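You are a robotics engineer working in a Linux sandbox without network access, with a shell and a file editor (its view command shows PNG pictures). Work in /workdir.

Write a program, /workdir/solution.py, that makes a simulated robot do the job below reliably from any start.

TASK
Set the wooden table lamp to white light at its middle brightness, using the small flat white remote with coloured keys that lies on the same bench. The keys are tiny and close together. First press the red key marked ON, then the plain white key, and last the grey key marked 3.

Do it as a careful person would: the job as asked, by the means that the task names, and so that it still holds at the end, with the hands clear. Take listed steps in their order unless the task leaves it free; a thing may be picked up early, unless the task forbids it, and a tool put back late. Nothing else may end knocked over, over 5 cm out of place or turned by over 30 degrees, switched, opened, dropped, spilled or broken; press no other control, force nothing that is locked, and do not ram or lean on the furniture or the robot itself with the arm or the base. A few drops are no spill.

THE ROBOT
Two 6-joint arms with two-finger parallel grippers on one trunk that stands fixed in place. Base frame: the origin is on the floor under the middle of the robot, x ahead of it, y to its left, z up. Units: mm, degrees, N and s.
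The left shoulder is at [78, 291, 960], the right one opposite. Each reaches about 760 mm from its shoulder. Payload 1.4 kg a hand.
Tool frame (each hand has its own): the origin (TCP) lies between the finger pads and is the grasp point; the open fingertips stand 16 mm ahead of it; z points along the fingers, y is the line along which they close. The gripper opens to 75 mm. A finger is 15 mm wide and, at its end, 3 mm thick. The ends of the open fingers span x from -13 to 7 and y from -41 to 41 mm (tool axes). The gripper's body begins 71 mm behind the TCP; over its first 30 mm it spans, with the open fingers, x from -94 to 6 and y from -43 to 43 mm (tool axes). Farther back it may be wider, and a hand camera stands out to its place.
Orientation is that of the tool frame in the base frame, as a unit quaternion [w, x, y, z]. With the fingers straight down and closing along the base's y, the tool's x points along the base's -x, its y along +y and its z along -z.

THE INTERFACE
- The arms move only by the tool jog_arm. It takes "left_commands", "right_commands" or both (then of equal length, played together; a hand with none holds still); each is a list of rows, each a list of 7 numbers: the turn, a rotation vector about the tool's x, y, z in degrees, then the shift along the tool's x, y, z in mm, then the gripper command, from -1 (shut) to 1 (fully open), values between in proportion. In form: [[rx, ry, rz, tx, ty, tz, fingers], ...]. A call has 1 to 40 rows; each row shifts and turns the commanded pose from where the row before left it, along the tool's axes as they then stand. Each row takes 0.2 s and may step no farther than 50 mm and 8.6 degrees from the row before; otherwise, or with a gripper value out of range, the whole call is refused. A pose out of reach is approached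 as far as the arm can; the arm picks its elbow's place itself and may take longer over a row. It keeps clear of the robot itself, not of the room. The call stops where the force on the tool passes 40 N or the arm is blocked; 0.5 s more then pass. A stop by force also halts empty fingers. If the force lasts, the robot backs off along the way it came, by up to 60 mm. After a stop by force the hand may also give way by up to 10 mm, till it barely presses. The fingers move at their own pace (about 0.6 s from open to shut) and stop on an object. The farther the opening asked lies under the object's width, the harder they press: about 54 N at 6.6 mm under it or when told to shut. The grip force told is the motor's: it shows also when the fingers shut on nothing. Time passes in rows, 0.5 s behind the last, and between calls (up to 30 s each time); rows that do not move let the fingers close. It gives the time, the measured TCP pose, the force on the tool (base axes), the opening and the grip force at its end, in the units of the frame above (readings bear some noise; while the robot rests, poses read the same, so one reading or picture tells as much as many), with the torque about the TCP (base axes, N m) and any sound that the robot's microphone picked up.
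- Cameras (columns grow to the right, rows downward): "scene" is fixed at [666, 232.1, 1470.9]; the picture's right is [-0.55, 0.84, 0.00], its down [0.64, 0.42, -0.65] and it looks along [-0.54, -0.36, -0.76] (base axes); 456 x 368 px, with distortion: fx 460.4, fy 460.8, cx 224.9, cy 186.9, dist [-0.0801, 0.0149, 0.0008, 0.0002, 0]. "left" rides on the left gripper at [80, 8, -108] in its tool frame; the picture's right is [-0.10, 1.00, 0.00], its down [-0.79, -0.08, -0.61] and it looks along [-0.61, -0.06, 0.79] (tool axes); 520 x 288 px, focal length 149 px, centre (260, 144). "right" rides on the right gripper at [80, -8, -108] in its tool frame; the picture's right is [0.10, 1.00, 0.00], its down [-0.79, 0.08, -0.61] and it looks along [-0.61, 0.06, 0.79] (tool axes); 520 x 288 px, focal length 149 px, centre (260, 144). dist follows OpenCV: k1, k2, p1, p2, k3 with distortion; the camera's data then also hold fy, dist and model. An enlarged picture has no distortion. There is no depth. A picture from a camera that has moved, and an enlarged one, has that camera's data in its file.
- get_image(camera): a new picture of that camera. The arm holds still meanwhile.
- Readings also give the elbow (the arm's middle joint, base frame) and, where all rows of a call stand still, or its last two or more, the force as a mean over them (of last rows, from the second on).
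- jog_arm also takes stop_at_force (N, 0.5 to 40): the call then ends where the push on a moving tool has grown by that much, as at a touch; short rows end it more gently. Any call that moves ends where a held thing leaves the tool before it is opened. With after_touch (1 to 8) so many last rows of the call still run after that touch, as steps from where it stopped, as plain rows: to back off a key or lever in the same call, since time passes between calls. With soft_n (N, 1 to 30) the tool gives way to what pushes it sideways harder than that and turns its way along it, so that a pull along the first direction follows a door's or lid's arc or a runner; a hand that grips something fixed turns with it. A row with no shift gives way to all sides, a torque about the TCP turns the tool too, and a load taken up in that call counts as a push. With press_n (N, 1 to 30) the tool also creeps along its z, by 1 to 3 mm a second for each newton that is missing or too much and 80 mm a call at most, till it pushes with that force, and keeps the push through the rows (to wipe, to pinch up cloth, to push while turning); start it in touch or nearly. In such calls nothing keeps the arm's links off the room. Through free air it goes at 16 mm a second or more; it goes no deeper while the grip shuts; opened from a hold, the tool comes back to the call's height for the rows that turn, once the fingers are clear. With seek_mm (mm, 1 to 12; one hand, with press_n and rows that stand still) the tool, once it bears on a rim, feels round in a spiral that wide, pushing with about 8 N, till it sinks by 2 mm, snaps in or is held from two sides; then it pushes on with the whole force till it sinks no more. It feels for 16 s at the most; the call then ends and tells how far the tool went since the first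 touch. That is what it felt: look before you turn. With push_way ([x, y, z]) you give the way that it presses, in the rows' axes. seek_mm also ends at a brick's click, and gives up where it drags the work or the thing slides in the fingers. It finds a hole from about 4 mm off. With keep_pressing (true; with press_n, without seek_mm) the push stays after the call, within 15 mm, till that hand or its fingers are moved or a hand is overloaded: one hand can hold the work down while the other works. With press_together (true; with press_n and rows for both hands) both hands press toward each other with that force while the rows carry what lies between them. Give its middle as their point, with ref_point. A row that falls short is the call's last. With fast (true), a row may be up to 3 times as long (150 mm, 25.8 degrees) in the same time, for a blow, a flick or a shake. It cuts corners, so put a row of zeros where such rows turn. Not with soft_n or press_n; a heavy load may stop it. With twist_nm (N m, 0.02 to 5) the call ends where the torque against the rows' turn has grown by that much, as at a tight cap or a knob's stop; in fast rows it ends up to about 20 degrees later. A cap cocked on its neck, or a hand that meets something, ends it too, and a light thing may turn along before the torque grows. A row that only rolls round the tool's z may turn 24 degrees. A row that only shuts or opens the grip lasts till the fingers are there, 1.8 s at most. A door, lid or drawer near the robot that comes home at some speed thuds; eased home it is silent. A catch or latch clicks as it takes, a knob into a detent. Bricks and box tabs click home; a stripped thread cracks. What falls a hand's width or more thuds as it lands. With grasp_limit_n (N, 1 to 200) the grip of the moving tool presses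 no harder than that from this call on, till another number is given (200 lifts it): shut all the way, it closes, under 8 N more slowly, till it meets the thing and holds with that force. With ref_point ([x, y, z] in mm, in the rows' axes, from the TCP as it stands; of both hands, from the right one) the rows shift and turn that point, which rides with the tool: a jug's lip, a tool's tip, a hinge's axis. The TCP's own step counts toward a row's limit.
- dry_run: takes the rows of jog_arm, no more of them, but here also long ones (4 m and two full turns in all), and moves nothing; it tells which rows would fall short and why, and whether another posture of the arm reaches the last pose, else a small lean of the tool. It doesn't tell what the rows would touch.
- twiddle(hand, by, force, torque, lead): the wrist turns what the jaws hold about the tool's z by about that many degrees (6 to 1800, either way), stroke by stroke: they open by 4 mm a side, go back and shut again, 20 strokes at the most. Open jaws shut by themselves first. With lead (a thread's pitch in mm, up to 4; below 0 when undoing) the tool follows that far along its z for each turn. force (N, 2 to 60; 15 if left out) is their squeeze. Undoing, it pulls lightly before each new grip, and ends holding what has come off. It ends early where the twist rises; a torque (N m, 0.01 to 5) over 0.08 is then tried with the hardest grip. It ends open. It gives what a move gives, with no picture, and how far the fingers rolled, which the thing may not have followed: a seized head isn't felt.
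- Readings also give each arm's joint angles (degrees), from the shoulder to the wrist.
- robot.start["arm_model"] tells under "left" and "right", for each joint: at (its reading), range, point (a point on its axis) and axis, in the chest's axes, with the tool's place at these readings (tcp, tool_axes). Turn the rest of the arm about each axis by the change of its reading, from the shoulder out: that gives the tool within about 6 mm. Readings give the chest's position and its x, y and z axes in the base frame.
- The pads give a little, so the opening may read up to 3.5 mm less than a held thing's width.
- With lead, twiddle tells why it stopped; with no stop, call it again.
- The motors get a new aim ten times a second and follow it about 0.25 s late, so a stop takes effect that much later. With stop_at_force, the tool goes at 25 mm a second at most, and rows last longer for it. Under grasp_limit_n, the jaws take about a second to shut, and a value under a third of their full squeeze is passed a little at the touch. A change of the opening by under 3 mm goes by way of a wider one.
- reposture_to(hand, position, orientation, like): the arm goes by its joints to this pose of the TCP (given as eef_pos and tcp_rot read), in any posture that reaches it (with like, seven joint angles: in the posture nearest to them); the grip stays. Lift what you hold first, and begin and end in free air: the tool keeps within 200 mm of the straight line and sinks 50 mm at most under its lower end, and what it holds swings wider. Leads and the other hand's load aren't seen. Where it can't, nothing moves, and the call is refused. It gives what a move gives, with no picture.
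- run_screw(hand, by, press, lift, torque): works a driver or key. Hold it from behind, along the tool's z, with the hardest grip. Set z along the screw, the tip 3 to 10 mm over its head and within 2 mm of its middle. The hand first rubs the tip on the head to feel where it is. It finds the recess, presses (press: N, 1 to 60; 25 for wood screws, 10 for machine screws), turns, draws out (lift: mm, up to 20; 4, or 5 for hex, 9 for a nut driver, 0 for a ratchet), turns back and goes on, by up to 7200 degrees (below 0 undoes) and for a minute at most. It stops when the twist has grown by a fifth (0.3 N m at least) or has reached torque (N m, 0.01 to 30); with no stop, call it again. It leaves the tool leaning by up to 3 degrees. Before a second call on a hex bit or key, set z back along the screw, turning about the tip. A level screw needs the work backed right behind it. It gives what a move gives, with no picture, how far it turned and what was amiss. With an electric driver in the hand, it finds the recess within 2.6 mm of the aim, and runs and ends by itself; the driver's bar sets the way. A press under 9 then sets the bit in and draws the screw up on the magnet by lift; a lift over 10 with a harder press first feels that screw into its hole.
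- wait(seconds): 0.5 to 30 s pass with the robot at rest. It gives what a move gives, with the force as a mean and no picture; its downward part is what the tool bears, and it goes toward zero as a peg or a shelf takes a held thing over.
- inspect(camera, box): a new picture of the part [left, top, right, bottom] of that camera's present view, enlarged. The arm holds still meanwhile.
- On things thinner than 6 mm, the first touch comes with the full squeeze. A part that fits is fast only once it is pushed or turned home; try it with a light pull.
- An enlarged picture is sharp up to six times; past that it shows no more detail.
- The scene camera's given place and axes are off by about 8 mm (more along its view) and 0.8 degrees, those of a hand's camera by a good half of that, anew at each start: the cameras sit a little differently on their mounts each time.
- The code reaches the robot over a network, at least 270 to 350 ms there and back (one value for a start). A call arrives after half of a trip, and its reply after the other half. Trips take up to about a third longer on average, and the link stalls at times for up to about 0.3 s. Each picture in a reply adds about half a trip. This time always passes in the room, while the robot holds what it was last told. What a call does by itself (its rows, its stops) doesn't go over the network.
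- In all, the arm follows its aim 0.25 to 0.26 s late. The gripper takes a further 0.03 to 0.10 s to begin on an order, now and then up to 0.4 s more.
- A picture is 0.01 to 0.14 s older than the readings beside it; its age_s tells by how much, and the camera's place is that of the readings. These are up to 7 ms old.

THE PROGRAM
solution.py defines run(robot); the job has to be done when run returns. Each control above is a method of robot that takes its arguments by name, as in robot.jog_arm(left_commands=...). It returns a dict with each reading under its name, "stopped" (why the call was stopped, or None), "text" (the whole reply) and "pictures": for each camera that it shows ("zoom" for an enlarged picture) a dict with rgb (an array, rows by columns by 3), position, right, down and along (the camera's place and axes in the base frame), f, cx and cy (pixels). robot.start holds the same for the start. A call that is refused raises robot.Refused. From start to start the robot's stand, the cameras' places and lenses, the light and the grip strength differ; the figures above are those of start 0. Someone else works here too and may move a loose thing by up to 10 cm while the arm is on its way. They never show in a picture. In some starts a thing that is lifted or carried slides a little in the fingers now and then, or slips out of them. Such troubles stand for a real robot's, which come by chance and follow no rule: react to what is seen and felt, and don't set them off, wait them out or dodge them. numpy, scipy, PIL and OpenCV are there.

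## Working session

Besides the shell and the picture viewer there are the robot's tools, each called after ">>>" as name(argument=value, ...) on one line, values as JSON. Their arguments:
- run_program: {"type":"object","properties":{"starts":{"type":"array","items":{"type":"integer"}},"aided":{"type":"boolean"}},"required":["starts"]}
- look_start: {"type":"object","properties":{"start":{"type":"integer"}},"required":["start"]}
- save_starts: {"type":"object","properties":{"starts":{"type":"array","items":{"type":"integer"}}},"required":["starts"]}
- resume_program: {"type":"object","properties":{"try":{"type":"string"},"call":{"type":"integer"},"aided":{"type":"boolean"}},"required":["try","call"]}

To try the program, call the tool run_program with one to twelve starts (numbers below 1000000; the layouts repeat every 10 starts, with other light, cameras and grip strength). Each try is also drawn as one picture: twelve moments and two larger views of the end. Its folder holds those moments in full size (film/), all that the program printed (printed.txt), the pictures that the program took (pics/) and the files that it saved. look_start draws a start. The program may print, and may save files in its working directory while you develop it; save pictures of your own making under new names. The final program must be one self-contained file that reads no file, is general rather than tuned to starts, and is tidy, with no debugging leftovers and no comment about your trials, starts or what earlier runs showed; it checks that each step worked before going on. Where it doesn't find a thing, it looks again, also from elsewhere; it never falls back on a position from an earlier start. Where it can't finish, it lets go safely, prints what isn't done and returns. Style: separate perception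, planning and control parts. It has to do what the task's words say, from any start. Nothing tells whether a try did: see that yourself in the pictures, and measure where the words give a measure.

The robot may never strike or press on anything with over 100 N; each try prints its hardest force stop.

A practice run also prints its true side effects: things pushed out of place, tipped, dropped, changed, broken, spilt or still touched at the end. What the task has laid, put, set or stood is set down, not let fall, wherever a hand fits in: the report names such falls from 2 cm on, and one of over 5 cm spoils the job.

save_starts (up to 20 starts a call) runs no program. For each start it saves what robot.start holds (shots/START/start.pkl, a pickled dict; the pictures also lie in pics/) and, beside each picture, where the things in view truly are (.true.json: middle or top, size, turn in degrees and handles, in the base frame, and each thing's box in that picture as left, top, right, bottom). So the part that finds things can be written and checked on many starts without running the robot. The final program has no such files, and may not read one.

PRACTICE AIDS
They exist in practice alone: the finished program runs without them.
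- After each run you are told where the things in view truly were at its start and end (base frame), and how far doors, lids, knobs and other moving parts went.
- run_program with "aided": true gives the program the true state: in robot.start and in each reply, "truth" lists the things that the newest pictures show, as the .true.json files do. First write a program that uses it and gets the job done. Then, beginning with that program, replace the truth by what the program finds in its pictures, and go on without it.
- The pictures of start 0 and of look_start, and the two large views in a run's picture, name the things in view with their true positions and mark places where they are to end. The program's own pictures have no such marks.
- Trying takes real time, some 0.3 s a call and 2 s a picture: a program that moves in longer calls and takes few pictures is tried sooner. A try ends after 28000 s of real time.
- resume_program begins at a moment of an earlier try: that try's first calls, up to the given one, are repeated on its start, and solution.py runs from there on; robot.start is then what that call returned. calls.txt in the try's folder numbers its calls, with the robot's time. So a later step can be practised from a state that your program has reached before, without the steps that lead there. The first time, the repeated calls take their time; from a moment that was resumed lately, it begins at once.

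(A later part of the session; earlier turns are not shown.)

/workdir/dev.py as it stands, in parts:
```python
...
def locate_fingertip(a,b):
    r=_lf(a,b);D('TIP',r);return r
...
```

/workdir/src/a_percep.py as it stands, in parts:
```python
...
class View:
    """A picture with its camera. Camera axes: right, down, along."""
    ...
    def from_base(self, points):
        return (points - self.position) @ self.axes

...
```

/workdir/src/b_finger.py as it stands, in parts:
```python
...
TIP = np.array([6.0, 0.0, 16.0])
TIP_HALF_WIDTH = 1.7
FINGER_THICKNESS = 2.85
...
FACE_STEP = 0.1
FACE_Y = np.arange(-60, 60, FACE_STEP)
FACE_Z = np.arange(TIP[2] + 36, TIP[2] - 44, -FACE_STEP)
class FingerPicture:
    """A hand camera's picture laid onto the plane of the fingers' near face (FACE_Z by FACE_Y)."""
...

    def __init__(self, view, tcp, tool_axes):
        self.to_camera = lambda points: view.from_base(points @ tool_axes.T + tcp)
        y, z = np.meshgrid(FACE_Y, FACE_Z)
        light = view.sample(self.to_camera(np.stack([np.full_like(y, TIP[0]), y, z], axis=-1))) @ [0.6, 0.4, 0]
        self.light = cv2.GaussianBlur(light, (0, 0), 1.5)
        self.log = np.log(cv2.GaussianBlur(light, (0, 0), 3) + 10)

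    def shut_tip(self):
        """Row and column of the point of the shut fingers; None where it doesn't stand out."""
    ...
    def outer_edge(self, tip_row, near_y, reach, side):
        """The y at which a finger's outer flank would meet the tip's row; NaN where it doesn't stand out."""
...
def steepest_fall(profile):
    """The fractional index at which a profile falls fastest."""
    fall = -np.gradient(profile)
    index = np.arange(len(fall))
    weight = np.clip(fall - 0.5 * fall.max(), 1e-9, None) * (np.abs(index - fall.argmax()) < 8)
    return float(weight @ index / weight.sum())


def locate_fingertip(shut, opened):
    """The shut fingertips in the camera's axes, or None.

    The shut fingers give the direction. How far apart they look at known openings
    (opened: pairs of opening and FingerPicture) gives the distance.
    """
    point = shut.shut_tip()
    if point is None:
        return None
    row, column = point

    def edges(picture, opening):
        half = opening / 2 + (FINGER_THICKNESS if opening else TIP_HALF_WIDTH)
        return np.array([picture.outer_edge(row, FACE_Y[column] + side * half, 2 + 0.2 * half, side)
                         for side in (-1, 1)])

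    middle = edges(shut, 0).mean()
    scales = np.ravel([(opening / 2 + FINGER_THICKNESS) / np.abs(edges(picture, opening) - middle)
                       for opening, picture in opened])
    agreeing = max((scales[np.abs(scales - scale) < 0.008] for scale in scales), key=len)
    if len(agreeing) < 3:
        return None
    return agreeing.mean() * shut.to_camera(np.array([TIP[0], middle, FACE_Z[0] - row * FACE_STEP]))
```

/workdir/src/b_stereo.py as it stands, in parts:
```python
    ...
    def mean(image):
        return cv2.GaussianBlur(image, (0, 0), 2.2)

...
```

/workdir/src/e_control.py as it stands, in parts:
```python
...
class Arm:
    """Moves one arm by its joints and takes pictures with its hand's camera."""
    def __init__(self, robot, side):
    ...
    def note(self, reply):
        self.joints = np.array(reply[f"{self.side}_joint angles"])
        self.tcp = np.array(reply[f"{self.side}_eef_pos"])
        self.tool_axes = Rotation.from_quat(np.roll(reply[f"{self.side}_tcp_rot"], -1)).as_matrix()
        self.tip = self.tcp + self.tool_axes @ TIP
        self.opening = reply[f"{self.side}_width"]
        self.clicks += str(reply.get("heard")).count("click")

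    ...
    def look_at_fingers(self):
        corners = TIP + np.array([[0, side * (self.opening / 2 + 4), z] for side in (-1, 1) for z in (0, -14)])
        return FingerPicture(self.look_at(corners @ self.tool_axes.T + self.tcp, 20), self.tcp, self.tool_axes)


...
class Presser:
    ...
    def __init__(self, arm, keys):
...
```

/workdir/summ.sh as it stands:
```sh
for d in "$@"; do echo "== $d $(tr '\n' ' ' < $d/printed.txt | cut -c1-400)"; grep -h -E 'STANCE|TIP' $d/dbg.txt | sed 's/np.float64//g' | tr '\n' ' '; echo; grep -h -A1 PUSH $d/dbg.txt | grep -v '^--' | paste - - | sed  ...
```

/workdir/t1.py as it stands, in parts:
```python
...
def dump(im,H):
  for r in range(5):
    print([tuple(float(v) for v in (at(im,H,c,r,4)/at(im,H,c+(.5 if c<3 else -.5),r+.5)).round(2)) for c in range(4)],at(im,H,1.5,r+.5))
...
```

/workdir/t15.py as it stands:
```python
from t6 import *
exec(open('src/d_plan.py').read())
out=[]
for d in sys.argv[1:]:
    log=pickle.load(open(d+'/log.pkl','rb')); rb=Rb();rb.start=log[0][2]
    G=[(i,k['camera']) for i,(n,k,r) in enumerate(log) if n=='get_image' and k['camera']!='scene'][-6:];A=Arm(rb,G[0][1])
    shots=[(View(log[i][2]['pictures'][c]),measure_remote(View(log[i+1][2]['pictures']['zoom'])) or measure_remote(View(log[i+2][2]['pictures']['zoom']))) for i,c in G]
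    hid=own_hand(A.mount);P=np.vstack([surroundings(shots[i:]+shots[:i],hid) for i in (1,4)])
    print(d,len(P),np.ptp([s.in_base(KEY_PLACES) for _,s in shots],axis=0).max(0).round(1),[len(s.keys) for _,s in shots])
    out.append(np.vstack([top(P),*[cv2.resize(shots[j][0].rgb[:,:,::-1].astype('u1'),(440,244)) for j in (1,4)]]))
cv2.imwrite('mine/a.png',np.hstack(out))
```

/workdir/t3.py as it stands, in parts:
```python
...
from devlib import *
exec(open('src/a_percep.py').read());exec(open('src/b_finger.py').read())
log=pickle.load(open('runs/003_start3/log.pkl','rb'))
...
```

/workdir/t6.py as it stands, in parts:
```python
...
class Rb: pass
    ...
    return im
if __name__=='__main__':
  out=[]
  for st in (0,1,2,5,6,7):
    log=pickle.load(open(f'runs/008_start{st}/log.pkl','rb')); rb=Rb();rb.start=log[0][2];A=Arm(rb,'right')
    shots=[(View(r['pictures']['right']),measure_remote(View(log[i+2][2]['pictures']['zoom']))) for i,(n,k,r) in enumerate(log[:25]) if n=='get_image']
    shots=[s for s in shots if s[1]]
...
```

>>> run_program(starts=[111,112,113,114,117,119])

```text
start 111: the program ran to its end; ended at 148 s after 108 calls; force stops 0; side effects: none; picture: runs/010_start111/film.png
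truly, at the start (base frame, mm): lamp remote on key middle [496.0, 50.0, 828.0], slid to -0.0 (shut 0.0, open 1.0); lamp remote white key middle [437.0, 63.0, 828.0], slid to -0.0 (shut 0.0, open 1.0); lamp remote level three key middle [466.0, 50.0, 828.0], slid to -0.0 (shut 0.0, open 1.0); table number one stand middle [526.0, 156.0, 931.0], turned 81.0 degrees; lamp remote level five key middle [437.0, 50.0, 828.0], slid to -0.0 (shut 0.0, open 1.0); lamp remote pink key middle [452.0, 63.0, 828.0], slid to -0.0 (shut 0.0, open 1.0); lamp remote level four key middle [452.0, 50.0, 828.0], slid to -0.0 (shut 0.0, open 1.0); lamp remote middle [460.0, 70.0, 823.0], turned -90.0 degrees; lamp remote purple key middle [466.0, 63.0, 828.0], slid to -0.0 (shut 0.0, open 1.0); lamp remote blue key middle [481.0, 63.0, 828.0], slid to -0.0 (shut 0.0, open 1.0); lamp remote level two key middle [481.0, 50.0, 828.0], slid to -0.0 (shut 0.0, open 1.0); table number two stand middle [545.0, 263.0, 933.0], turned 85.0 degrees; lamp remote off key middle [496.0, 63.0, 828.0], slid to -0.0 (shut 0.0, open 1.0); table lamp middle [565.0, -78.0, 1123.0], turned 91.0 degrees; oak beam offcut middle [561.0, 304.0, 856.0], turned 90.0 degrees; table number three stand middle [550.0, 351.0, 933.0], turned 87.0 degrees
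truly, at the end (base frame, mm): lamp remote on key middle [498.0, 54.0, 828.0], slid to -0.0 (shut 0.0, open 1.0); lamp remote white key middle [439.0, 66.0, 828.0], slid to -0.0 (shut 0.0, open 1.0); lamp remote level three key middle [469.0, 54.0, 828.0], slid to -0.0 (shut 0.0, open 1.0); lamp plug middle [448.0, -400.0, 882.0], turned 90.0 degrees; table number two stand middle [545.0, 263.0, 933.0], turned 85.0 degrees; table number three stand middle [550.0, 351.0, 933.0], turned 87.0 degrees; table number one stand middle [526.0, 156.0, 931.0], turned 81.0 degrees; table number four stand middle [550.0, 441.0, 931.0], turned 85.0 degrees; oak beam offcut middle [561.0, 304.0, 856.0], turned 90.0 degrees; lamp remote coral key middle [438.0, 92.0, 828.0], slid to -0.0 (shut 0.0, open 1.0); lamp remote yellow key middle [453.0, 92.0, 828.0], slid to -0.0 (shut 0.0, open 1.0); lamp remote lime key middle [439.0, 79.0, 828.0], slid to -0.0 (shut 0.0, open 1.0); lamp remote orange key middle [468.0, 93.0, 828.0], slid to -0.0 (shut 0.0, open 1.0); lamp remote sky key middle [453.0, 79.0, 828.0], slid to -0.0 (shut 0.0, open 1.0); lamp remote teal key middle [468.0, 80.0, 828.0], slid to -0.0 (shut 0.0, open 1.0); lamp remote red key middle [483.0, 93.0, 828.0], slid to -0.0 (shut 0.0, open 1.0)
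truly, parts that move: lamp remote on key slides from 0 (shut) to 1 (open) mm: -0 at the start, -0 to 1.2 on the way, -0 at the end; lamp remote white key slides from 0 (shut) to 1 (open) mm: -0 at the start, -0 to 1.2 on the way, -0 at the end; lamp remote level three key slides from 0 (shut) to 1 (open) mm: -0 at the start, -0 to 1.2 on the way, -0 at the end; lamp remote level five key slides from 0 (shut) to 1 (open) mm: -0 at the start, -0 to -0 on the way, -0 at the end; lamp remote pink key slides from 0 (shut) to 1 (open) mm: -0 at the start, -0 to -0 on the way, -0 at the end; lamp remote level four key slides from 0 (shut) to 1 (open) mm: -0 at the start, -0 to -0 on the way, -0 at the end; lamp remote purple key slides from 0 (shut) to 1 (open) mm: -0 at the start, -0 to -0 on the way, -0 at the end; lamp remote blue key slides from 0 (shut) to 1 (open) mm: -0 at the start, -0 to -0 on the way, -0 at the end
Pressed ON.
Pressed white.
Pressed 3.

start 112: the program ran to its end; ended at 143 s after 114 calls; force stops 0; side effects: none; picture: runs/010_start112/film.png
truly, at the start (base frame, mm): lamp remote on key middle [496.0, 1.0, 828.0], slid to -0.0 (shut 0.0, open 1.0); lamp remote white key middle [437.0, 14.0, 828.0], slid to -0.0 (shut 0.0, open 1.0); lamp remote level three key middle [466.0, 1.0, 828.0], slid to -0.0 (shut 0.0, open 1.0); table number one stand middle [526.0, 106.0, 931.0], turned 81.0 degrees; lamp remote level five key middle [437.0, 1.0, 828.0], slid to -0.0 (shut 0.0, open 1.0); lamp remote pink key middle [452.0, 14.0, 828.0], slid to -0.0 (shut 0.0, open 1.0); lamp remote middle [460.0, 20.0, 823.0], turned -90.0 degrees; table number two stand middle [545.0, 214.0, 933.0], turned 85.0 degrees; lamp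 remote level four key middle [452.0, 1.0, 828.0], slid to -0.0 (shut 0.0, open 1.0); lamp remote purple key middle [466.0, 14.0, 828.0], slid to -0.0 (shut 0.0, open 1.0); lamp remote blue key middle [481.0, 14.0, 828.0], slid to -0.0 (shut 0.0, open 1.0); lamp remote level two key middle [481.0, 1.0, 828.0], slid to -0.0 (shut 0.0, open 1.0); lamp remote off key middle [496.0, 14.0, 828.0], slid to -0.0 (shut 0.0, open 1.0); table number three stand middle [550.0, 301.0, 933.0], turned 87.0 degrees; oak beam offcut middle [561.0, 254.0, 856.0], turned 90.0 degrees; table lamp middle [565.0, -127.0, 1123.0], turned 91.0 degrees
truly, at the end (base frame, mm): lamp remote on key middle [497.0, 4.0, 828.0], slid to -0.0 (shut 0.0, open 1.0); lamp remote white key middle [438.0, 16.0, 828.0], slid to -0.0 (shut 0.0, open 1.0); lamp remote level three key middle [468.0, 3.0, 828.0], slid to -0.0 (shut 0.0, open 1.0); table number three stand middle [550.0, 301.0, 933.0], turned 87.0 degrees; table number four stand middle [550.0, 392.0, 931.0], turned 85.0 degrees; table number two stand middle [545.0, 214.0, 933.0], turned 85.0 degrees; oak beam offcut middle [561.0, 254.0, 856.0], turned 90.0 degrees; table number one stand middle [526.0, 106.0, 931.0], turned 81.0 degrees; table lamp middle [565.0, -127.0, 1123.0], turned 91.0 degrees; lamp remote coral key middle [438.0, 42.0, 828.0], slid to -0.0 (shut 0.0, open 1.0); lamp remote yellow key middle [452.0, 42.0, 828.0], slid to -0.0 (shut 0.0, open 1.0); lamp remote lime key middle [438.0, 29.0, 828.0], slid to -0.0 (shut 0.0, open 1.0); table number nine stand middle [471.0, 608.0, 857.0], turned 83.0 degrees; lamp remote orange key middle [467.0, 42.0, 828.0], slid to -0.0 (shut 0.0, open 1.0); lamp remote sky key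 middle [453.0, 29.0, 828.0], slid to -0.0 (shut 0.0, open 1.0); lamp remote red key middle [482.0, 43.0, 828.0], slid to -0.0 (shut 0.0, open 1.0)
truly, parts that move: lamp remote on key slides from 0 (shut) to 1 (open) mm: -0 at the start, -0 to 1.2 on the way, -0 at the end; lamp remote white key slides from 0 (shut) to 1 (open) mm: -0 at the start, -0 to 1.2 on the way, -0 at the end; lamp remote level three key slides from 0 (shut) to 1 (open) mm: -0 at the start, -0 to 1.2 on the way, -0 at the end; lamp remote level five key slides from 0 (shut) to 1 (open) mm: -0 at the start, -0 to -0 on the way, -0 at the end; lamp remote pink key slides from 0 (shut) to 1 (open) mm: -0 at the start, -0 to -0 on the way, -0 at the end; lamp remote level four key slides from 0 (shut) to 1 (open) mm: -0 at the start, -0 to -0 on the way, -0 at the end; lamp remote purple key slides from 0 (shut) to 1 (open) mm: -0 at the start, -0 to -0 on the way, -0 at the end; lamp remote blue key slides from 0 (shut) to 1 (open) mm: -0 at the start, -0 to -0 on the way, -0 at the end
Pressed ON.
Pressed white.
Pressed 3.

start 113: the program ran to its end; ended at 136 s after 104 calls; force stops 0; side effects: none; picture: runs/010_start113/film.png
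truly, at the start (base frame, mm): lamp remote on key middle [446.0, 0.0, 828.0], slid to -0.0 (shut 0.0, open 1.0); lamp remote white key middle [387.0, 13.0, 828.0], slid to -0.0 (shut 0.0, open 1.0); lamp remote level three key middle [416.0, 0.0, 828.0], slid to -0.0 (shut 0.0, open 1.0); table number one stand middle [476.0, 106.0, 931.0], turned 81.0 degrees; table lamp middle [515.0, -128.0, 1123.0], turned 91.0 degrees; lamp remote coral key middle [387.0, 39.0, 828.0], slid to -0.0 (shut 0.0, open 1.0); lamp remote level five key middle [387.0, 0.0, 828.0], slid to -0.0 (shut 0.0, open 1.0); lamp remote lime key middle [387.0, 26.0, 828.0], slid to -0.0 (shut 0.0, open 1.0); lamp remote yellow key middle [402.0, 39.0, 828.0], slid to -0.0 (shut 0.0, open 1.0); lamp remote level four key middle [402.0, 0.0, 828.0], slid to -0.0 (shut 0.0, open 1.0); lamp remote sky key middle [402.0, 26.0, 828.0], slid to -0.0 (shut 0.0, open 1.0); lamp remote orange key middle [416.0, 39.0, 828.0], slid to -0.0 (shut 0.0, open 1.0); table number two stand middle [495.0, 213.0, 933.0], turned 85.0 degrees; lamp remote pink key middle [402.0, 13.0, 828.0], slid to -0.0 (shut 0.0, open 1.0); lamp remote teal key middle [416.0, 26.0, 828.0], slid to -0.0 (shut 0.0, open 1.0); lamp remote red key middle [431.0, 39.0, 828.0], slid to -0.0 (shut 0.0, open 1.0)
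truly, at the end (base frame, mm): lamp remote on key middle [446.0, 3.0, 828.0], slid to -0.0 (shut 0.0, open 1.0); lamp remote white key middle [387.0, 15.0, 828.0], slid to -0.0 (shut 0.0, open 1.0); lamp remote level three key middle [417.0, 2.0, 828.0], slid to -0.0 (shut 0.0, open 1.0); table number three stand middle [500.0, 301.0, 933.0], turned 87.0 degrees; table number four stand middle [500.0, 391.0, 931.0], turned 85.0 degrees; table number two stand middle [495.0, 213.0, 933.0], turned 85.0 degrees; oak beam offcut middle [511.0, 254.0, 856.0], turned 90.0 degrees; table number one stand middle [476.0, 106.0, 931.0], turned 81.0 degrees; table lamp middle [515.0, -128.0, 1123.0], turned 91.0 degrees; lamp remote coral key middle [387.0, 41.0, 828.0], slid to -0.0 (shut 0.0, open 1.0); lamp remote yellow key middle [401.0, 41.0, 828.0], slid to -0.0 (shut 0.0, open 1.0); lamp remote lime key middle [387.0, 28.0, 828.0], slid to -0.0 (shut 0.0, open 1.0); lamp remote orange key middle [416.0, 41.0, 828.0], slid to -0.0 (shut 0.0, open 1.0); table number nine stand middle [421.0, 608.0, 857.0], turned 83.0 degrees; lamp remote sky key middle [402.0, 28.0, 828.0], slid to -0.0 (shut 0.0, open 1.0); lamp remote red key middle [431.0, 41.0, 828.0], slid to -0.0 (shut 0.0, open 1.0)
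truly, parts that move: lamp remote on key slides from 0 (shut) to 1 (open) mm: -0 at the start, -0 to 1.2 on the way, -0 at the end; lamp remote white key slides from 0 (shut) to 1 (open) mm: -0 at the start, -0 to 1.2 on the way, -0 at the end; lamp remote level three key slides from 0 (shut) to 1 (open) mm: -0 at the start, -0 to 1.2 on the way, -0 at the end; lamp remote coral key slides from 0 (shut) to 1 (open) mm: -0 at the start, -0 to -0 on the way, -0 at the end; lamp remote level five key slides from 0 (shut) to 1 (open) mm: -0 at the start, -0 to -0 on the way, -0 at the end; lamp remote lime key slides from 0 (shut) to 1 (open) mm: -0 at the start, -0 to -0 on the way, -0 at the end; lamp remote yellow key slides from 0 (shut) to 1 (open) mm: -0 at the start, -0 to -0 on the way, -0 at the end; lamp remote level four key slides from 0 (shut) to 1 (open) mm: -0 at the start, -0 to -0 on the way, -0 at the end
Pressed ON.
Pressed white.
Pressed 3.

start 114: the program ran to its end; ended at 137 s after 106 calls; force stops 0; side effects: none; picture: runs/010_start114/film.png
truly, at the start (base frame, mm): lamp remote on key middle [496.0, 50.0, 828.0], slid to -0.0 (shut 0.0, open 1.0); lamp remote white key middle [437.0, 63.0, 828.0], slid to -0.0 (shut 0.0, open 1.0); lamp remote level three key middle [466.0, 50.0, 828.0], slid to -0.0 (shut 0.0, open 1.0); lamp remote coral key middle [437.0, 89.0, 828.0], slid to -0.0 (shut 0.0, open 1.0); lamp remote lime key middle [437.0, 76.0, 828.0], slid to -0.0 (shut 0.0, open 1.0); lamp remote yellow key middle [452.0, 89.0, 828.0], slid to -0.0 (shut 0.0, open 1.0); table number one stand middle [526.0, 156.0, 931.0], turned 81.0 degrees; lamp remote sky key middle [452.0, 76.0, 828.0], slid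 to -0.0 (shut 0.0, open 1.0); lamp remote level five key middle [437.0, 50.0, 828.0], slid to -0.0 (shut 0.0, open 1.0); lamp remote pink key middle [452.0, 63.0, 828.0], slid to -0.0 (shut 0.0, open 1.0); lamp remote orange key middle [466.0, 89.0, 828.0], slid to -0.0 (shut 0.0, open 1.0); lamp remote teal key middle [466.0, 76.0, 828.0], slid to -0.0 (shut 0.0, open 1.0); lamp remote level four key middle [452.0, 50.0, 828.0], slid to -0.0 (shut 0.0, open 1.0); lamp remote middle [460.0, 70.0, 823.0], turned -90.0 degrees; lamp remote purple key middle [466.0, 63.0, 828.0], slid to -0.0 (shut 0.0, open 1.0); lamp remote red key middle [481.0, 89.0, 828.0], slid to -0.0 (shut 0.0, open 1.0)
truly, at the end (base frame, mm): lamp remote on key middle [501.0, 57.0, 828.0], slid to -0.0 (shut 0.0, open 1.0); lamp remote white key middle [441.0, 69.0, 828.0], slid to -0.0 (shut 0.0, open 1.0); lamp remote level three key middle [471.0, 56.0, 828.0], slid to -0.0 (shut 0.0, open 1.0); table number two stand middle [545.0, 263.0, 933.0], turned 85.0 degrees; table number three stand middle [550.0, 351.0, 933.0], turned 87.0 degrees; table number one stand middle [526.0, 156.0, 931.0], turned 81.0 degrees; table number four stand middle [550.0, 441.0, 931.0], turned 85.0 degrees; oak beam offcut middle [561.0, 304.0, 856.0], turned 90.0 degrees; lamp remote coral key middle [441.0, 95.0, 828.0], slid to -0.0 (shut 0.0, open 1.0); lamp remote yellow key middle [456.0, 95.0, 828.0], slid to -0.0 (shut 0.0, open 1.0); lamp remote lime key middle [441.0, 82.0, 828.0], slid to -0.0 (shut 0.0, open 1.0); lamp remote orange key middle [470.0, 95.0, 828.0], slid to -0.0 (shut 0.0, open 1.0); lamp remote sky key middle [456.0, 82.0, 828.0], slid to -0.0 (shut 0.0, open 1.0); lamp remote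 teal key middle [471.0, 82.0, 828.0], slid to -0.0 (shut 0.0, open 1.0); lamp remote pink key middle [456.0, 69.0, 828.0], slid to -0.0 (shut 0.0, open 1.0); lamp remote red key middle [485.0, 96.0, 828.0], slid to -0.0 (shut 0.0, open 1.0)
truly, parts that move: lamp remote on key slides from 0 (shut) to 1 (open) mm: -0 at the start, -0 to 1.2 on the way, -0 at the end; lamp remote white key slides from 0 (shut) to 1 (open) mm: -0 at the start, -0 to 1.2 on the way, -0 at the end; lamp remote level three key slides from 0 (shut) to 1 (open) mm: -0 at the start, -0 to 1.2 on the way, -0 at the end; lamp remote coral key slides from 0 (shut) to 1 (open) mm: -0 at the start, -0 to -0 on the way, -0 at the end; lamp remote lime key slides from 0 (shut) to 1 (open) mm: -0 at the start, -0 to -0 on the way, -0 at the end; lamp remote yellow key slides from 0 (shut) to 1 (open) mm: -0 at the start, -0 to -0 on the way, -0 at the end; lamp remote sky key slides from 0 (shut) to 1 (open) mm: -0 at the start, -0 to -0 on the way, -0 at the end; lamp remote level five key slides from 0 (shut) to 1 (open) mm: -0 at the start, -0 to -0 on the way, -0 at the end
Pressed ON.
Pressed white.
Pressed 3.

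start 117: the program ran to its end; ended at 135 s after 102 calls; force stops 0; side effects: none; picture: runs/010_start117/film.png
truly, at the start (base frame, mm): table number one stand middle [526.0, 156.0, 931.0], turned 81.0 degrees; lamp remote middle [460.0, 70.0, 823.0], turned -90.0 degrees; table lamp middle [565.0, -78.0, 1123.0], turned 91.0 degrees; table number two stand middle [545.0, 263.0, 933.0], turned 85.0 degrees; oak beam offcut middle [561.0, 304.0, 856.0], turned 90.0 degrees; table number three stand middle [550.0, 351.0, 933.0], turned 87.0 degrees; lamp plug middle [448.0, -400.0, 882.0], turned 90.0 degrees; table number four stand middle [550.0, 441.0, 931.0], turned 85.0 degrees; lamp cord middle [704.0, -144.0, 816.0]
truly, at the end (base frame, mm): lamp remote white key middle [437.0, 66.0, 828.0], slid to -0.0 (shut 0.0, open 1.0); lamp remote level three key middle [467.0, 53.0, 828.0], slid to -0.0 (shut 0.0, open 1.0); lamp plug middle [448.0, -400.0, 882.0], turned 90.0 degrees; table number two stand middle [545.0, 263.0, 933.0], turned 85.0 degrees; table number three stand middle [550.0, 351.0, 933.0], turned 87.0 degrees; table number one stand middle [526.0, 156.0, 931.0], turned 81.0 degrees; table number four stand middle [550.0, 441.0, 931.0], turned 85.0 degrees; oak beam offcut middle [561.0, 304.0, 856.0], turned 90.0 degrees; lamp remote coral key middle [437.0, 92.0, 828.0], slid to -0.0 (shut 0.0, open 1.0); lamp remote yellow key middle [451.0, 92.0, 828.0], slid to -0.0 (shut 0.0, open 1.0); lamp remote lime key middle [437.0, 79.0, 828.0], slid to -0.0 (shut 0.0, open 1.0); lamp remote orange key middle [466.0, 92.0, 828.0], slid to -0.0 (shut 0.0, open 1.0); lamp remote sky key middle [452.0, 79.0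, 828.0], slid to -0.0 (shut 0.0, open 1.0); lamp remote teal key middle [466.0, 79.0, 828.0], slid to -0.0 (shut 0.0, open 1.0); lamp remote red key middle [481.0, 92.0, 828.0], slid to -0.0 (shut 0.0, open 1.0); lamp remote pink key middle [452.0, 66.0, 828.0], slid to -0.0 (shut 0.0, open 1.0)
truly, parts that move: lamp remote on key slides from 0 (shut) to 1 (open) mm: -0 at the start, -0 to 1.2 on the way, -0 at the end; lamp remote white key slides from 0 (shut) to 1 (open) mm: -0 at the start, -0 to 1.2 on the way, -0 at the end; lamp remote level three key slides from 0 (shut) to 1 (open) mm: -0 at the start, -0 to 1.2 on the way, -0 at the end; lamp remote level five key slides from 0 (shut) to 1 (open) mm: -0 at the start, -0 to -0 on the way, -0 at the end; lamp remote lime key slides from 0 (shut) to 1 (open) mm: -0 at the start, -0 to -0 on the way, -0 at the end; lamp remote coral key slides from 0 (shut) to 1 (open) mm: -0 at the start, -0 to -0 on the way, -0 at the end; lamp remote level four key slides from 0 (shut) to 1 (open) mm: -0 at the start, -0 to -0 on the way, -0 at the end; lamp remote pink key slides from 0 (shut) to 1 (open) mm: -0 at the start, -0 to -0 on the way, -0 at the end
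Pressed ON.
Pressed white.
Pressed 3.

start 119: the program ran to its end; ended at 133 s after 104 calls; force stops 0; side effects: none; picture: runs/010_start119/film.png
truly, at the start (base frame, mm): lamp remote on key middle [446.0, 1.0, 828.0], slid to -0.0 (shut 0.0, open 1.0); lamp remote white key middle [387.0, 14.0, 828.0], slid to -0.0 (shut 0.0, open 1.0); lamp remote level three key middle [416.0, 1.0, 828.0], slid to -0.0 (shut 0.0, open 1.0); table number one stand middle [476.0, 106.0, 931.0], turned 81.0 degrees; lamp remote coral key middle [387.0, 40.0, 828.0], slid to -0.0 (shut 0.0, open 1.0); lamp remote lime key middle [387.0, 27.0, 828.0], slid to -0.0 (shut 0.0, open 1.0); lamp remote yellow key middle [402.0, 40.0, 828.0], slid to -0.0 (shut 0.0, open 1.0); lamp remote sky key middle [402.0, 27.0, 828.0], slid to -0.0 (shut 0.0, open 1.0); lamp remote orange key middle [416.0, 40.0, 828.0], slid to -0.0 (shut 0.0, open 1.0); table lamp middle [515.0, -127.0, 1123.0], turned 91.0 degrees; table number two stand middle [495.0, 213.0, 933.0], turned 85.0 degrees; lamp remote pink key middle [402.0, 14.0, 828.0], slid to -0.0 (shut 0.0, open 1.0); lamp remote teal key middle [416.0, 27.0, 828.0], slid to -0.0 (shut 0.0, open 1.0); lamp remote level five key middle [387.0, 1.0, 828.0], slid to -0.0 (shut 0.0, open 1.0); lamp remote red key middle [431.0, 40.0, 828.0], slid to -0.0 (shut 0.0, open 1.0); lamp remote middle [410.0, 20.0, 823.0], turned -90.0 degrees
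truly, at the end (base frame, mm): lamp remote on key middle [447.0, 3.0, 828.0], slid to -0.0 (shut 0.0, open 1.0); lamp remote white key middle [387.0, 15.0, 828.0], slid to -0.0 (shut 0.0, open 1.0); lamp remote level three key middle [417.0, 3.0, 828.0], slid to -0.0 (shut 0.0, open 1.0); table number three stand middle [500.0, 301.0, 933.0], turned 87.0 degrees; table number four stand middle [500.0, 392.0, 931.0], turned 85.0 degrees; table number two stand middle [495.0, 213.0, 933.0], turned 85.0 degrees; oak beam offcut middle [511.0, 254.0, 856.0], turned 90.0 degrees; table number one stand middle [476.0, 106.0, 931.0], turned 81.0 degrees; table lamp middle [515.0, -127.0, 1123.0], turned 91.0 degrees; lamp remote coral key middle [387.0, 41.0, 828.0], slid to -0.0 (shut 0.0, open 1.0); lamp remote yellow key middle [402.0, 41.0, 828.0], slid to -0.0 (shut 0.0, open 1.0); table number nine stand middle [421.0, 608.0, 857.0], turned 83.0 degrees; lamp remote lime key middle [387.0, 28.0, 828.0], slid to -0.0 (shut 0.0, open 1.0); lamp remote orange key middle [417.0, 42.0, 828.0], slid to -0.0 (shut 0.0, open 1.0); lamp remote sky key middle [402.0, 28.0, 828.0], slid to -0.0 (shut 0.0, open 1.0); lamp remote red key middle [431.0, 42.0, 828.0], slid to -0.0 (shut 0.0, open 1.0)
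truly, parts that move: lamp remote on key slides from 0 (shut) to 1 (open) mm: -0 at the start, -0 to 1.2 on the way, -0 at the end; lamp remote white key slides from 0 (shut) to 1 (open) mm: -0 at the start, -0 to 1.2 on the way, -0 at the end; lamp remote level three key slides from 0 (shut) to 1 (open) mm: -0 at the start, -0 to 1.2 on the way, -0 at the end; lamp remote coral key slides from 0 (shut) to 1 (open) mm: -0 at the start, -0 to -0 on the way, -0 at the end; lamp remote lime key slides from 0 (shut) to 1 (open) mm: -0 at the start, -0 to -0 on the way, -0 at the end; lamp remote yellow key slides from 0 (shut) to 1 (open) mm: -0 at the start, -0 to -0 on the way, -0 at the end; lamp remote sky key slides from 0 (shut) to 1 (open) mm: -0 at the start, -0 to -0 on the way, -0 at the end; lamp remote orange key slides from 0 (shut) to 1 (open) mm: -0 at the start, -0 to -0 on the way, -0 at the end
Pressed ON.
Pressed white.
Pressed 3.
```

```bash
cd /workdir; bash summ.sh runs/010_*; python3 t15.py runs/010_start11{1,3,7}
```

```text
== runs/010_start111 Pressed ON. Pressed white. Pressed 3. 
STANCE 3381 [471.7  56.3 811.7] ((25, 12, 0), (1.0), (1.0)) 0.4 TIP [  0.9 -19.9 151.3] 
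PUSH -0.9 2.0	56 ON off [-0.7 0.4 -3.1] dq [-0.1 -2.4 -0.7 0.5 0.1 0.1] 17 0.06 [-1.1 2.4 1.1] 1 
PUSH 0.5 2.0	79 white off [ 1.1 -0.5 -2.1] dq [-0.2 -2.7 -0.4 0.2 0.1 -0.1] 7 0.07 [-0.9 2.1 1. ] 2 
PUSH 1.6 2.0	104 3 off [-0.8 -1.9 -3. ] dq [-0.1 -2.1 -0.7 0.4 -0. 0.1] 13 0.06 [-1. 2.4 1.8] 3 
== runs/010_start112 Pressed ON. Pressed white. Pressed 3. 
STANCE 3676 [466.1  23.  826.2] ((25, 12, 0), (0.99), (0.99)) 0.5 TIP [ -1.1 -14.2 145.7] 
PUSH 2.8 2.0	68 ON off [ 0.8 -0.7 -0.6] dq [ 0.2 -2.3 -0.9 0.5 0.1 0.1] 18 0.05 [ 2.4 1.6 -0.1] 1 
PUSH 2.9 2.0	89 white off [-0.4 0.3 0.3] dq [ 0.1 -2.6 -0.5 0.6 -0. -0. ] 9 0.07 [2.8 1.5 0. ] 2 
PUSH 2.4 2.0	110 3 off [ 0.3 -0.5 -0.4] dq [ 0.2 -2.4 -0.4 0.5 -0.1 0.1] 14 0.04 [2.6 1.7 0.3] 3 
== runs/010_start113 Pressed ON. Pressed white. Pressed 3. 
STANCE 3982 [395.   37.7 839.3] ((25, 12, 0), (0.96), (0.96)) 0.5 TIP [ -1.3 -18.6 134.4] 
PUSH 1.1 2.0	56 ON off [ 0.5 -0.9 -1.3] dq [ 0. -2.5 -0.3 0.3 0.1 -0.1] 15 0.04 [ 2.2 -2.2 4.7] 1 
PUSH 2.7 2.0	79 white off [-0.2 1. -0.6] dq [ 0.2 -2.6 -0.1 0.5 -0.2 -0.2] 8 0.04 [ 2.8 -2.2 4.4] 2 
PUSH 2.5 2.0	100 3 off [ 1.1 -1.1 -1.2] dq [-0.1 -2.4 0. 0.3 -0.1 -0.1] 15 0.05 [ 2.5 -2.2 5. ] 3 
== runs/010_start114 Pressed ON. Pressed white. Pressed 3. 
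STANCE 3773 [464.   84.9 844.2] ((30, 12, 0), (1.0), (1.0)) 0.5 TIP [ -0.2 -13.  139.2] 
PUSH 0.7 2.0	58 ON off [ 0.9 -0.3 -0.7] dq [ 0.1 -2.4 -1.2 0.6 -0.1 0.2] 18 0.06 [ 3. -1.2 0.2] 1 
PUSH 2.6 2.0	79 white off [-0.1 0.8 -0. ] dq [-0. -2.3 -0.9 0.1 -0.1 -0. ] 10 0.05 [ 3.2 -1.2 0.1] 2 
PUSH 1.0 2.0	102 3 off [ 1. -0.8 -0.5] dq [-0.2 -2.1 -1.2 0.4 -0.3 0.1] 15 0.04 [ 3.1 -1.2 0.6] 3 
== runs/010_start117 Pressed ON. Pressed white. Pressed 3. 
STANCE 3969 [464.7  57.5 823.6] ((25, 12, 0), (1.0), (1.0)) 0.4 TIP [ -3.  -17.6 139.7] 
PUSH 1.4 2.0	56 ON off [ 1.2 -0.4 -1. ] dq [ 0. -2.4 -0.6 0.3 0.2 0.1] 18 0.06 [-0.4 1.2 0.6] 1 
PUSH 2.9 2.0	75 white off [ 0.2 1.2 -0.2] dq [ 0.2 -2.6 -0.3 -0.1 -0.3 -0.1] 7 0.04 [-0.1 1. 0.6] 2 
PUSH 2.1 2.0	98 3 off [ 0.5 -0.3 -0.8] dq [ 0.1 -2.4 -0.3 -0.1 -0.2 0.1] 13 0.05 [-0.3 1.2 0.9] 3 
== runs/010_start119 Pressed ON. Pressed white. Pressed 3. 
STANCE 3606 [425.2   8.2 830.4] ((25, 8, -15), (0.99), (0.99)) 0.4 TIP [ -0.5 -14.1 141.1] 
PUSH 2.7 2.0	54 ON off [-0.4 0.6 -1.2] dq [ 0.1 -2.6 -0.5 0.5 0.3 0.1] 18 0.03 [-1.2 -0.1 -0.9] 1 
PUSH 2.3 2.0	77 white off [ 0.2 1.6 -0.6] dq [ 0.4 -2.2 -1.2 1. -0.2 0.1] 10 0.07 [-1. -0.5 -0.9] 2 
PUSH 0.6 2.0	100 3 off [ 0.5 -0.5 -1.2] dq [ 0. -2.3 -1.3 0.9 0.1 -0.1] 16 0.06 [-1.2 -0. -0.5] 3 
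runs/010_start111 92752 [3.9 6.7 6.5] [19, 19, 19, 19, 19, 19]
runs/010_start113 117046 [12.5  4.3  8.5] [19, 19, 19, 19, 19, 19]
runs/010_start117 118980 [4.4 3.5 4.6] [19, 19, 19, 19, 19, 19]
```

View /workdir/mine/a.png

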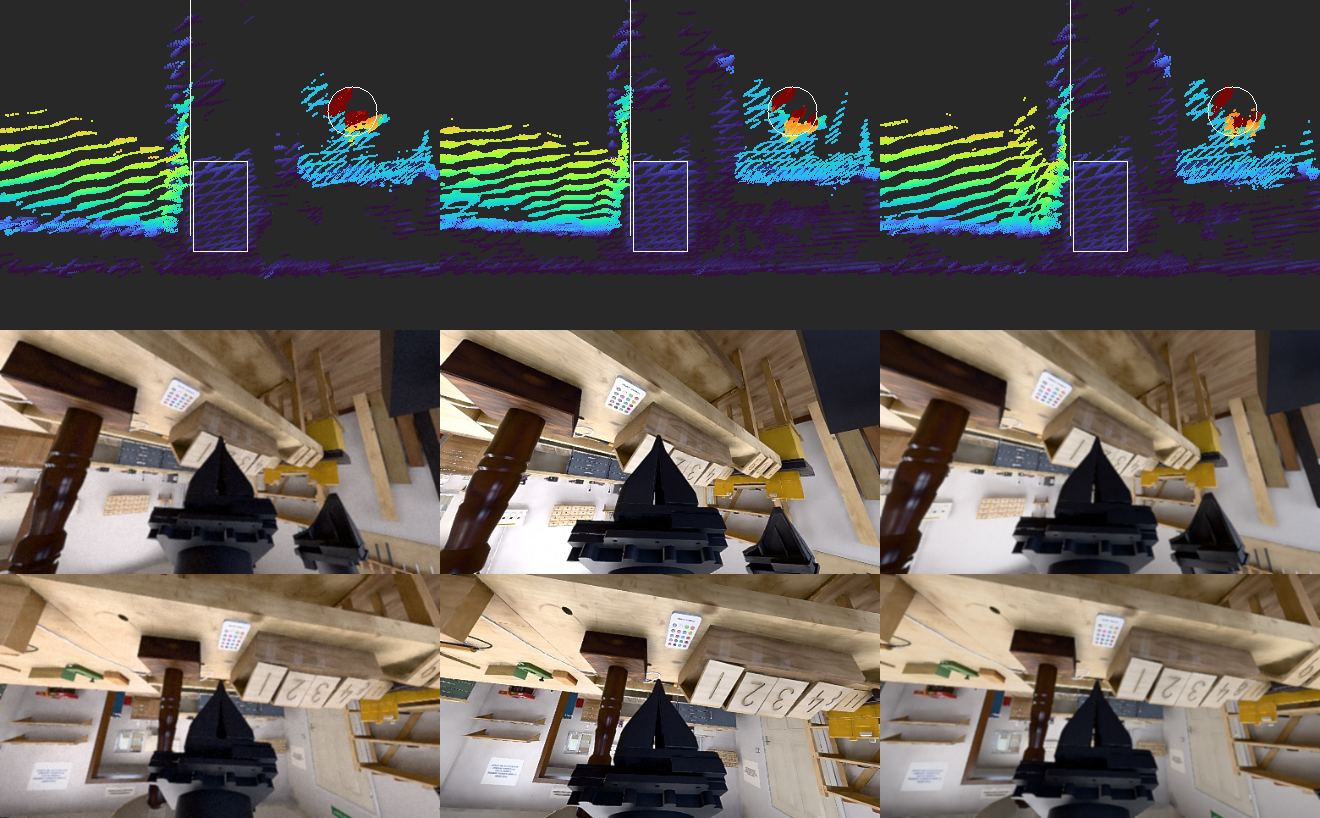

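```bash
cd /workdir && cat > t17.py <<'EOF'
from t6 import *
import glob,re
np.set_printoptions(precision=2,suppress=True,linewidth=200)
def cal(d):
    log=pickle.load(open(d+'/log.pkl','rb')); rb=Rb();rb.start=log[0][2]
    for i,(n,k,r) in enumerate(log):
        if n=='jog_arm' and list(k.values())[0][0][6]==0.85: side=list(k)[0][:-9];break
    A=Arm(rb,side);out=[]
    for j in range(i,i+8,2):
        A.note(log[j][2]);out.append((A.opening,log[j+1][2]['pictures']['zoom'],A.tcp,A.tool_axes))
    return out
if __name__=='__main__':
  C={}
  for d in sorted(glob.glob('runs/00[89]_*')+glob.glob('runs/01*')):
    C[d]=cal(d);op=[(o,FingerPicture(View(p),t,R)) for o,p,t,R in C[d]];shut=op[-1][1];row,col=shut.shut_tip()
    def edges(picture, opening):
        half = opening / 2 + (FINGER_THICKNESS if opening else TIP_HALF_WIDTH)
        return np.array([picture.outer_edge(row, FACE_Y[col] + side * half, 2 + 0.2 * half, side) for side in (-1, 1)])
    e0=edges(shut,0);m=e0.mean();sc=np.ravel([(o/2+FINGER_THICKNESS)/np.abs(edges(p,o)-m) for o,p in op[:-1]])
    dist=np.linalg.norm(shut.to_camera(np.array([6,m,FACE_Z[0]-row*.1])));tip=np.linalg.norm(locate_fingertip(shut,op[:-1]))
    print(d[5:],[o for o,_ in op],'w0 %.2f'%(np.ptp(e0)/2*tip/dist),'D %.1f'%tip,sc*dist-tip)
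  pickle.dump(C,open('mine/cal.pkl','wb'))
  cv2.imwrite('mine/a.png',np.vstack([np.hstack([C[d][j][1]['rgb'][:,:,::-1] for j in js]) for d,js in (('runs/010_start111',(0,1,3)),('runs/010_start112',(0,1,3)))]))
EOF
python3 t17.py
```

```text
008_start0 [69.3, 56.3, 43.3, 0.0] w0 1.79 D 144.3 [ 0.29 -0.6   0.44 -0.17 -0.07  0.11]
008_start1 [69.2, 56.3, 43.2, 0.0] w0 1.73 D 142.3 [ 0.79 -0.74  1.08 -0.51  0.73 -0.26]
008_start2 [69.9, 55.9, 42.8, 0.0] w0 1.69 D 143.2 [-0.12  1.82 -0.08  2.6   0.19  1.68]
008_start5 [69.2, 56.2, 43.2, 0.0] w0 1.73 D 143.2 [ 1.91  0.02  1.75 -0.48 -0.2   0.66]
008_start6 [69.1, 55.9, 42.9, 0.0] w0 1.80 D 142.8 [ 2.23 -0.99  1.46  0.04  0.7   0.25]
008_start7 [69.1, 55.9, 42.9, 0.0] w0 1.78 D 149.9 [ 0.56 -0.22  0.5  -1.14  0.61 -0.31]
009_start100 [69.0, 55.9, 43.0, 0.0] w0 1.75 D 151.0 [ 0.4  -0.34 -0.69  0.38  0.18  0.08]
009_start101 [68.9, 55.9, 42.8, 0.0] w0 1.73 D 133.4 [-1.73 -0.18  0.2   0.53 -0.01 -0.54]
009_start107 [69.4, 56.3, 43.4, 0.0] w0 1.77 D 144.9 [ 0.26 -0.43 -0.48 -0.16  0.69  0.13]
010_start111 [69.2, 55.9, 42.9, 0.0] w0 1.76 D 152.6 [-5.15 -0.21 -6.1  -0.7  -6.86  0.91]
010_start112 [69.6, 56.8, 42.6, 0.0] w0 1.77 D 146.4 [ 1.28 -0.38  1.61 -0.06  0.92 -0.48]
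010_start113 [69.4, 56.2, 43.3, 0.0] w0 1.75 D 135.7 [ 0.12 -0.03  0.14 -0.35  0.17 -0.05]
010_start114 [69.0, 55.9, 43.0, 0.0] w0 1.68 D 139.8 [  nan -0.17  1.84 -0.34  2.28  0.51]
010_start117 [69.3, 56.1, 43.2, 0.0] w0 1.70 D 140.9 [ 0.24 -0.1  -0.09  0.05 -0.02 -0.07]
010_start119 [69.3, 56.3, 43.5, 0.0] w0 1.85 D 141.8 [ 0.35 -2.88  0.68 -2.52 -0.26 -0.77]
```

View /workdir/mine/a.png

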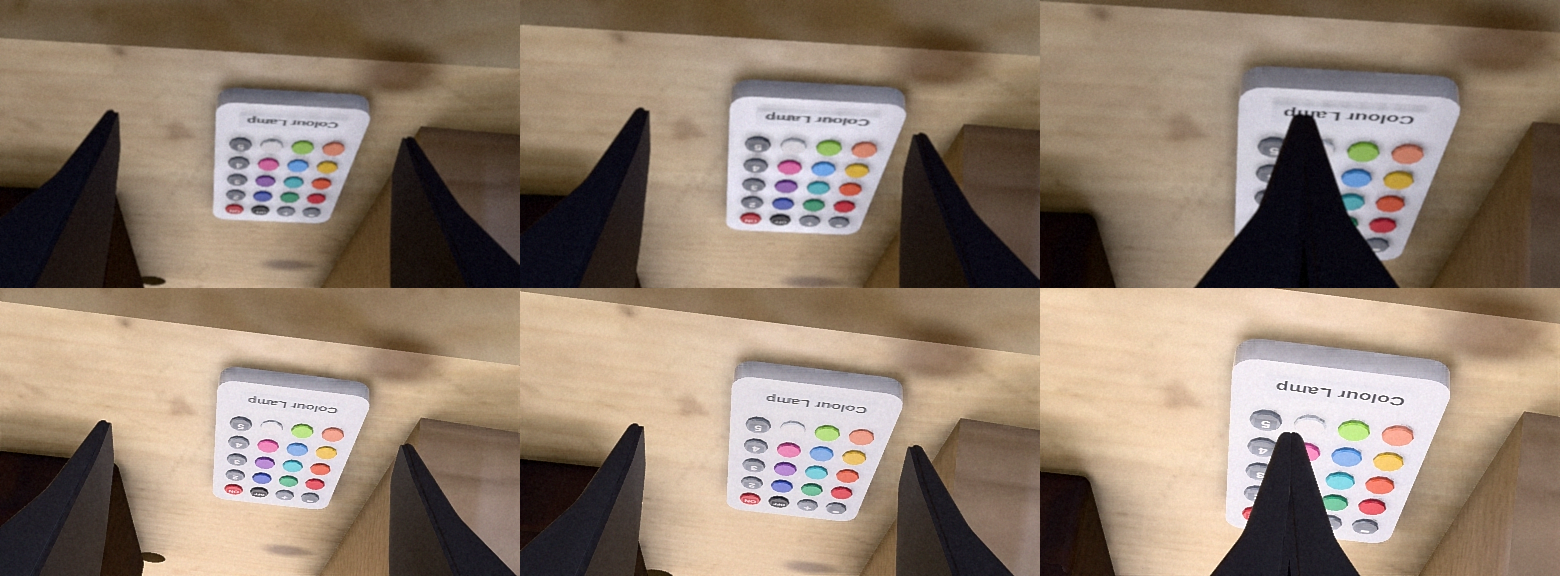

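```bash
cd /workdir && python3 - <<'EOF'
s=open('src/b_finger.py').read()
a=s.index('    middle = edges(shut, 0).mean()')
s=s[:a]+'''    middle = edges(shut, 0).mean()
    scales = np.array([(opening + 2 * FINGER_THICKNESS) / np.ptp(edges(picture, opening))
                       for opening, picture in opened])
    agreeing = max((scales[np.abs(scales - scale) < 0.008] for scale in scales), key=len)
    if len(agreeing) < 2 or np.isnan(middle):
        return None
    return agreeing.mean() * shut.to_camera(np.array([TIP[0], middle, FACE_Z[0] - row * FACE_STEP]))
'''
open('src/b_finger.py','w').write(s)
EOF
cat > t18.py <<'EOF'
from t17 import *
C=pickle.load(open('mine/cal.pkl','rb'));ims=[]
for d in C:
    op=[(o,FingerPicture(View(p),t,R)) for o,p,t,R in C[d]];shut=op[-1][1];row,col=shut.shut_tip();rows=[]
    for o,p in op[:-1]:
        for side in (-1,1):
            half=o/2+2.85;e=p.outer_edge(row,FACE_Y[col]+side*half,2+.2*half,side)
            if np.isnan(e): rows.append(np.nan);continue
            c=int((e-side*1.4+60)*10);r0=int(row)-70;rows.append((r0+steepest_fall(p.light[r0:r0+140,c-5:c+6].mean(1))-row)*.1)
    rows=np.reshape(rows,(3,2));print(d[5:],'D %.1f'%np.linalg.norm(locate_fingertip(shut,op[:-1])),'mean',rows.mean(1),'tilt',rows[:,1]-rows[:,0])
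EOF
python3 t18.py
```

```text
008_start0 D 144.3 mean [0.23 0.26 0.12] tilt [-0.04  0.15  0.33]
008_start1 D 142.5 mean [ 0.08  0.09 -0.91] tilt [ 0.06  0.18 -2.11]
008_start2 D 144.2 mean [0.16 0.28 0.16] tilt [1.99 1.87 1.39]
008_start5 D 143.8 mean [-0.05 -0.09 -0.42] tilt [-0.73 -0.51 -0.46]
008_start6 D 143.4 mean [-1.12  0.23  0.04] tilt [-2.04 -0.14 -0.07]
008_start7 D 149.9 mean [-0.39 -2.7  -0.03] tilt [ 0.59 -3.85  0.46]
009_start100 D 151.0 mean [0.3  0.06 0.32] tilt [-0.62 -0.45 -0.47]
009_start101 D 133.1 mean [-0.28  0.5   0.17] tilt [-0.18 -0.42 -0.32]
009_start107 D 144.9 mean [0.17 0.23 0.35] tilt [-0.11  0.02 -0.06]
010_start111 D 149.5 mean [0.34 0.19 0.27] tilt [0.66 0.69 0.83]
010_start112 D 146.9 mean [0.18 0.08 0.05] tilt [-1.11 -1.03 -0.5 ]
010_start113 D 135.7 mean [0.24 0.27 0.1 ] tilt [-0.4  -0.49 -0.11]
010_start114 D 140.9 mean [ nan 0.13 0.47] tilt [  nan -0.82 -0.44]
010_start117 D 140.9 mean [ 0.11  0.22 -0.01] tilt [-0.22 -0.2  -0.01]
010_start119 D 140.9 mean [-0.18 -0.05 -0.17] tilt [-0.6  -0.68 -0.34]
```

```bash
cd /workdir && python3 - <<'EOF'
s=open('src/b_finger.py').read()
s=s.replace('''    def __init__(self, view, tcp, tool_axes):
        self.to_camera = lambda points: view.from_base(points @ tool_axes.T + tcp)
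''','''    def __init__(self, view, mount):
        self.to_camera = mount.from_base
''')
open('src/b_finger.py','w').write(s)
s=open('src/e_control.py').read()
s=s.replace("+ self.tcp, 20), self.tcp, self.tool_axes)","+ self.tcp, 20), self.mount)")
open('src/e_control.py','w').write(s)
s=open('t17.py').read()
s=s.replace("A.tcp,A.tool_axes))","A.mount,(View(log[j+1][2]['pictures']['zoom']).position-A.tcp)@A.tool_axes-A.mount.position))").replace("FingerPicture(View(p),t,R)","FingerPicture(View(p),t)").replace("sc*dist-tip)","sc*dist-tip,np.array([c[3][1] for c in C[d]]))").replace("  pickle.dump(C,open('mine/cal.pkl','wb'))\n","")
open('t17.py','w').write(s)
EOF
python3 t17.py
```

```text
008_start0 [69.3, 56.3, 43.3, 0.0] w0 1.78 D 144.3 [ 0.07 -0.04  0.21 -0.19  0.07 -0.12] [-0.16 -0.21 -0.24 -0.22]
008_start1 [69.2, 56.3, 43.2, 0.0] w0 1.73 D 142.3 [ 0.38 -0.47  0.64 -0.2   0.21 -0.55] [ 0.12 -0.08  0.04  0.01]
008_start2 [69.9, 55.9, 42.8, 0.0] w0 1.70 D 144.1 [-1.11  1.2  -0.81  1.09 -0.91  0.58] [-0.01 -0.11 -0.01 -0.01]
008_start5 [69.2, 56.2, 43.2, 0.0] w0 1.74 D 144.4 [ 0.12 -0.12  0.1  -0.22  0.22 -0.1 ] [ 0.06  0.4  -0.11  0.28]
008_start6 [69.1, 55.9, 42.9, 0.0] w0 1.82 D 143.4 [ 0.74 -0.15  0.31 -0.53  0.26 -0.63] [0.28 0.32 0.01 0.32]
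008_start7 [69.1, 55.9, 42.9, 0.0] w0 1.79 D 150.4 [ 0.08  0.51 -0.35  0.05 -0.26 -0.02] [0.14 0.25 0.08 0.08]
009_start100 [69.0, 55.9, 43.0, 0.0] w0 1.75 D 150.7 [ 0.28 -0.21  0.07 -0.31  0.41 -0.25] [-0.4  -0.62 -0.4  -0.4 ]
009_start101 [68.9, 55.9, 42.8, 0.0] w0 1.73 D 133.1 [ 0.56 -0.5   0.54 -0.36  0.28 -0.52] [-0.27  0.09  0.05  0.15]
009_start107 [69.4, 56.3, 43.4, 0.0] w0 1.76 D 144.8 [-0.03 -0.   -0.11 -0.22  0.27  0.09] [0.1  0.   0.18 0.18]
010_start111 [69.2, 55.9, 42.9, 0.0] w0 1.72 D 149.2 [ 0.13  0.63 -0.34 -0.08 -0.14 -0.2 ] [-0.44 -0.34 -0.32  0.2 ]
010_start112 [69.6, 56.8, 42.6, 0.0] w0 1.77 D 146.9 [ 0.95 -1.18  1.3  -0.57  0.59 -1.06] [0.06 0.06 0.06 0.06]
010_start113 [69.4, 56.2, 43.3, 0.0] w0 1.74 D 135.5 [ 0.39 -0.19  0.1  -0.59  0.43 -0.13] [0.15 0.25 0.07 0.07]
010_start114 [69.0, 55.9, 43.0, 0.0] w0 1.70 D 141.2 [ 0.96 -0.67  0.48 -0.72  0.37 -0.4 ] [0.41 0.41 0.41 0.31]
010_start117 [69.3, 56.1, 43.2, 0.0] w0 1.70 D 141.1 [ 0.16  0.1  -0.24 -0.17  0.07  0.09] [0.11 0.01 0.11 0.11]
010_start119 [69.3, 56.3, 43.5, 0.0] w0 1.85 D 141.0 [ 0.5  -0.92  0.53 -0.76  0.92 -0.25] [ 0.03 -0.07 -0.36 -0.09]
```

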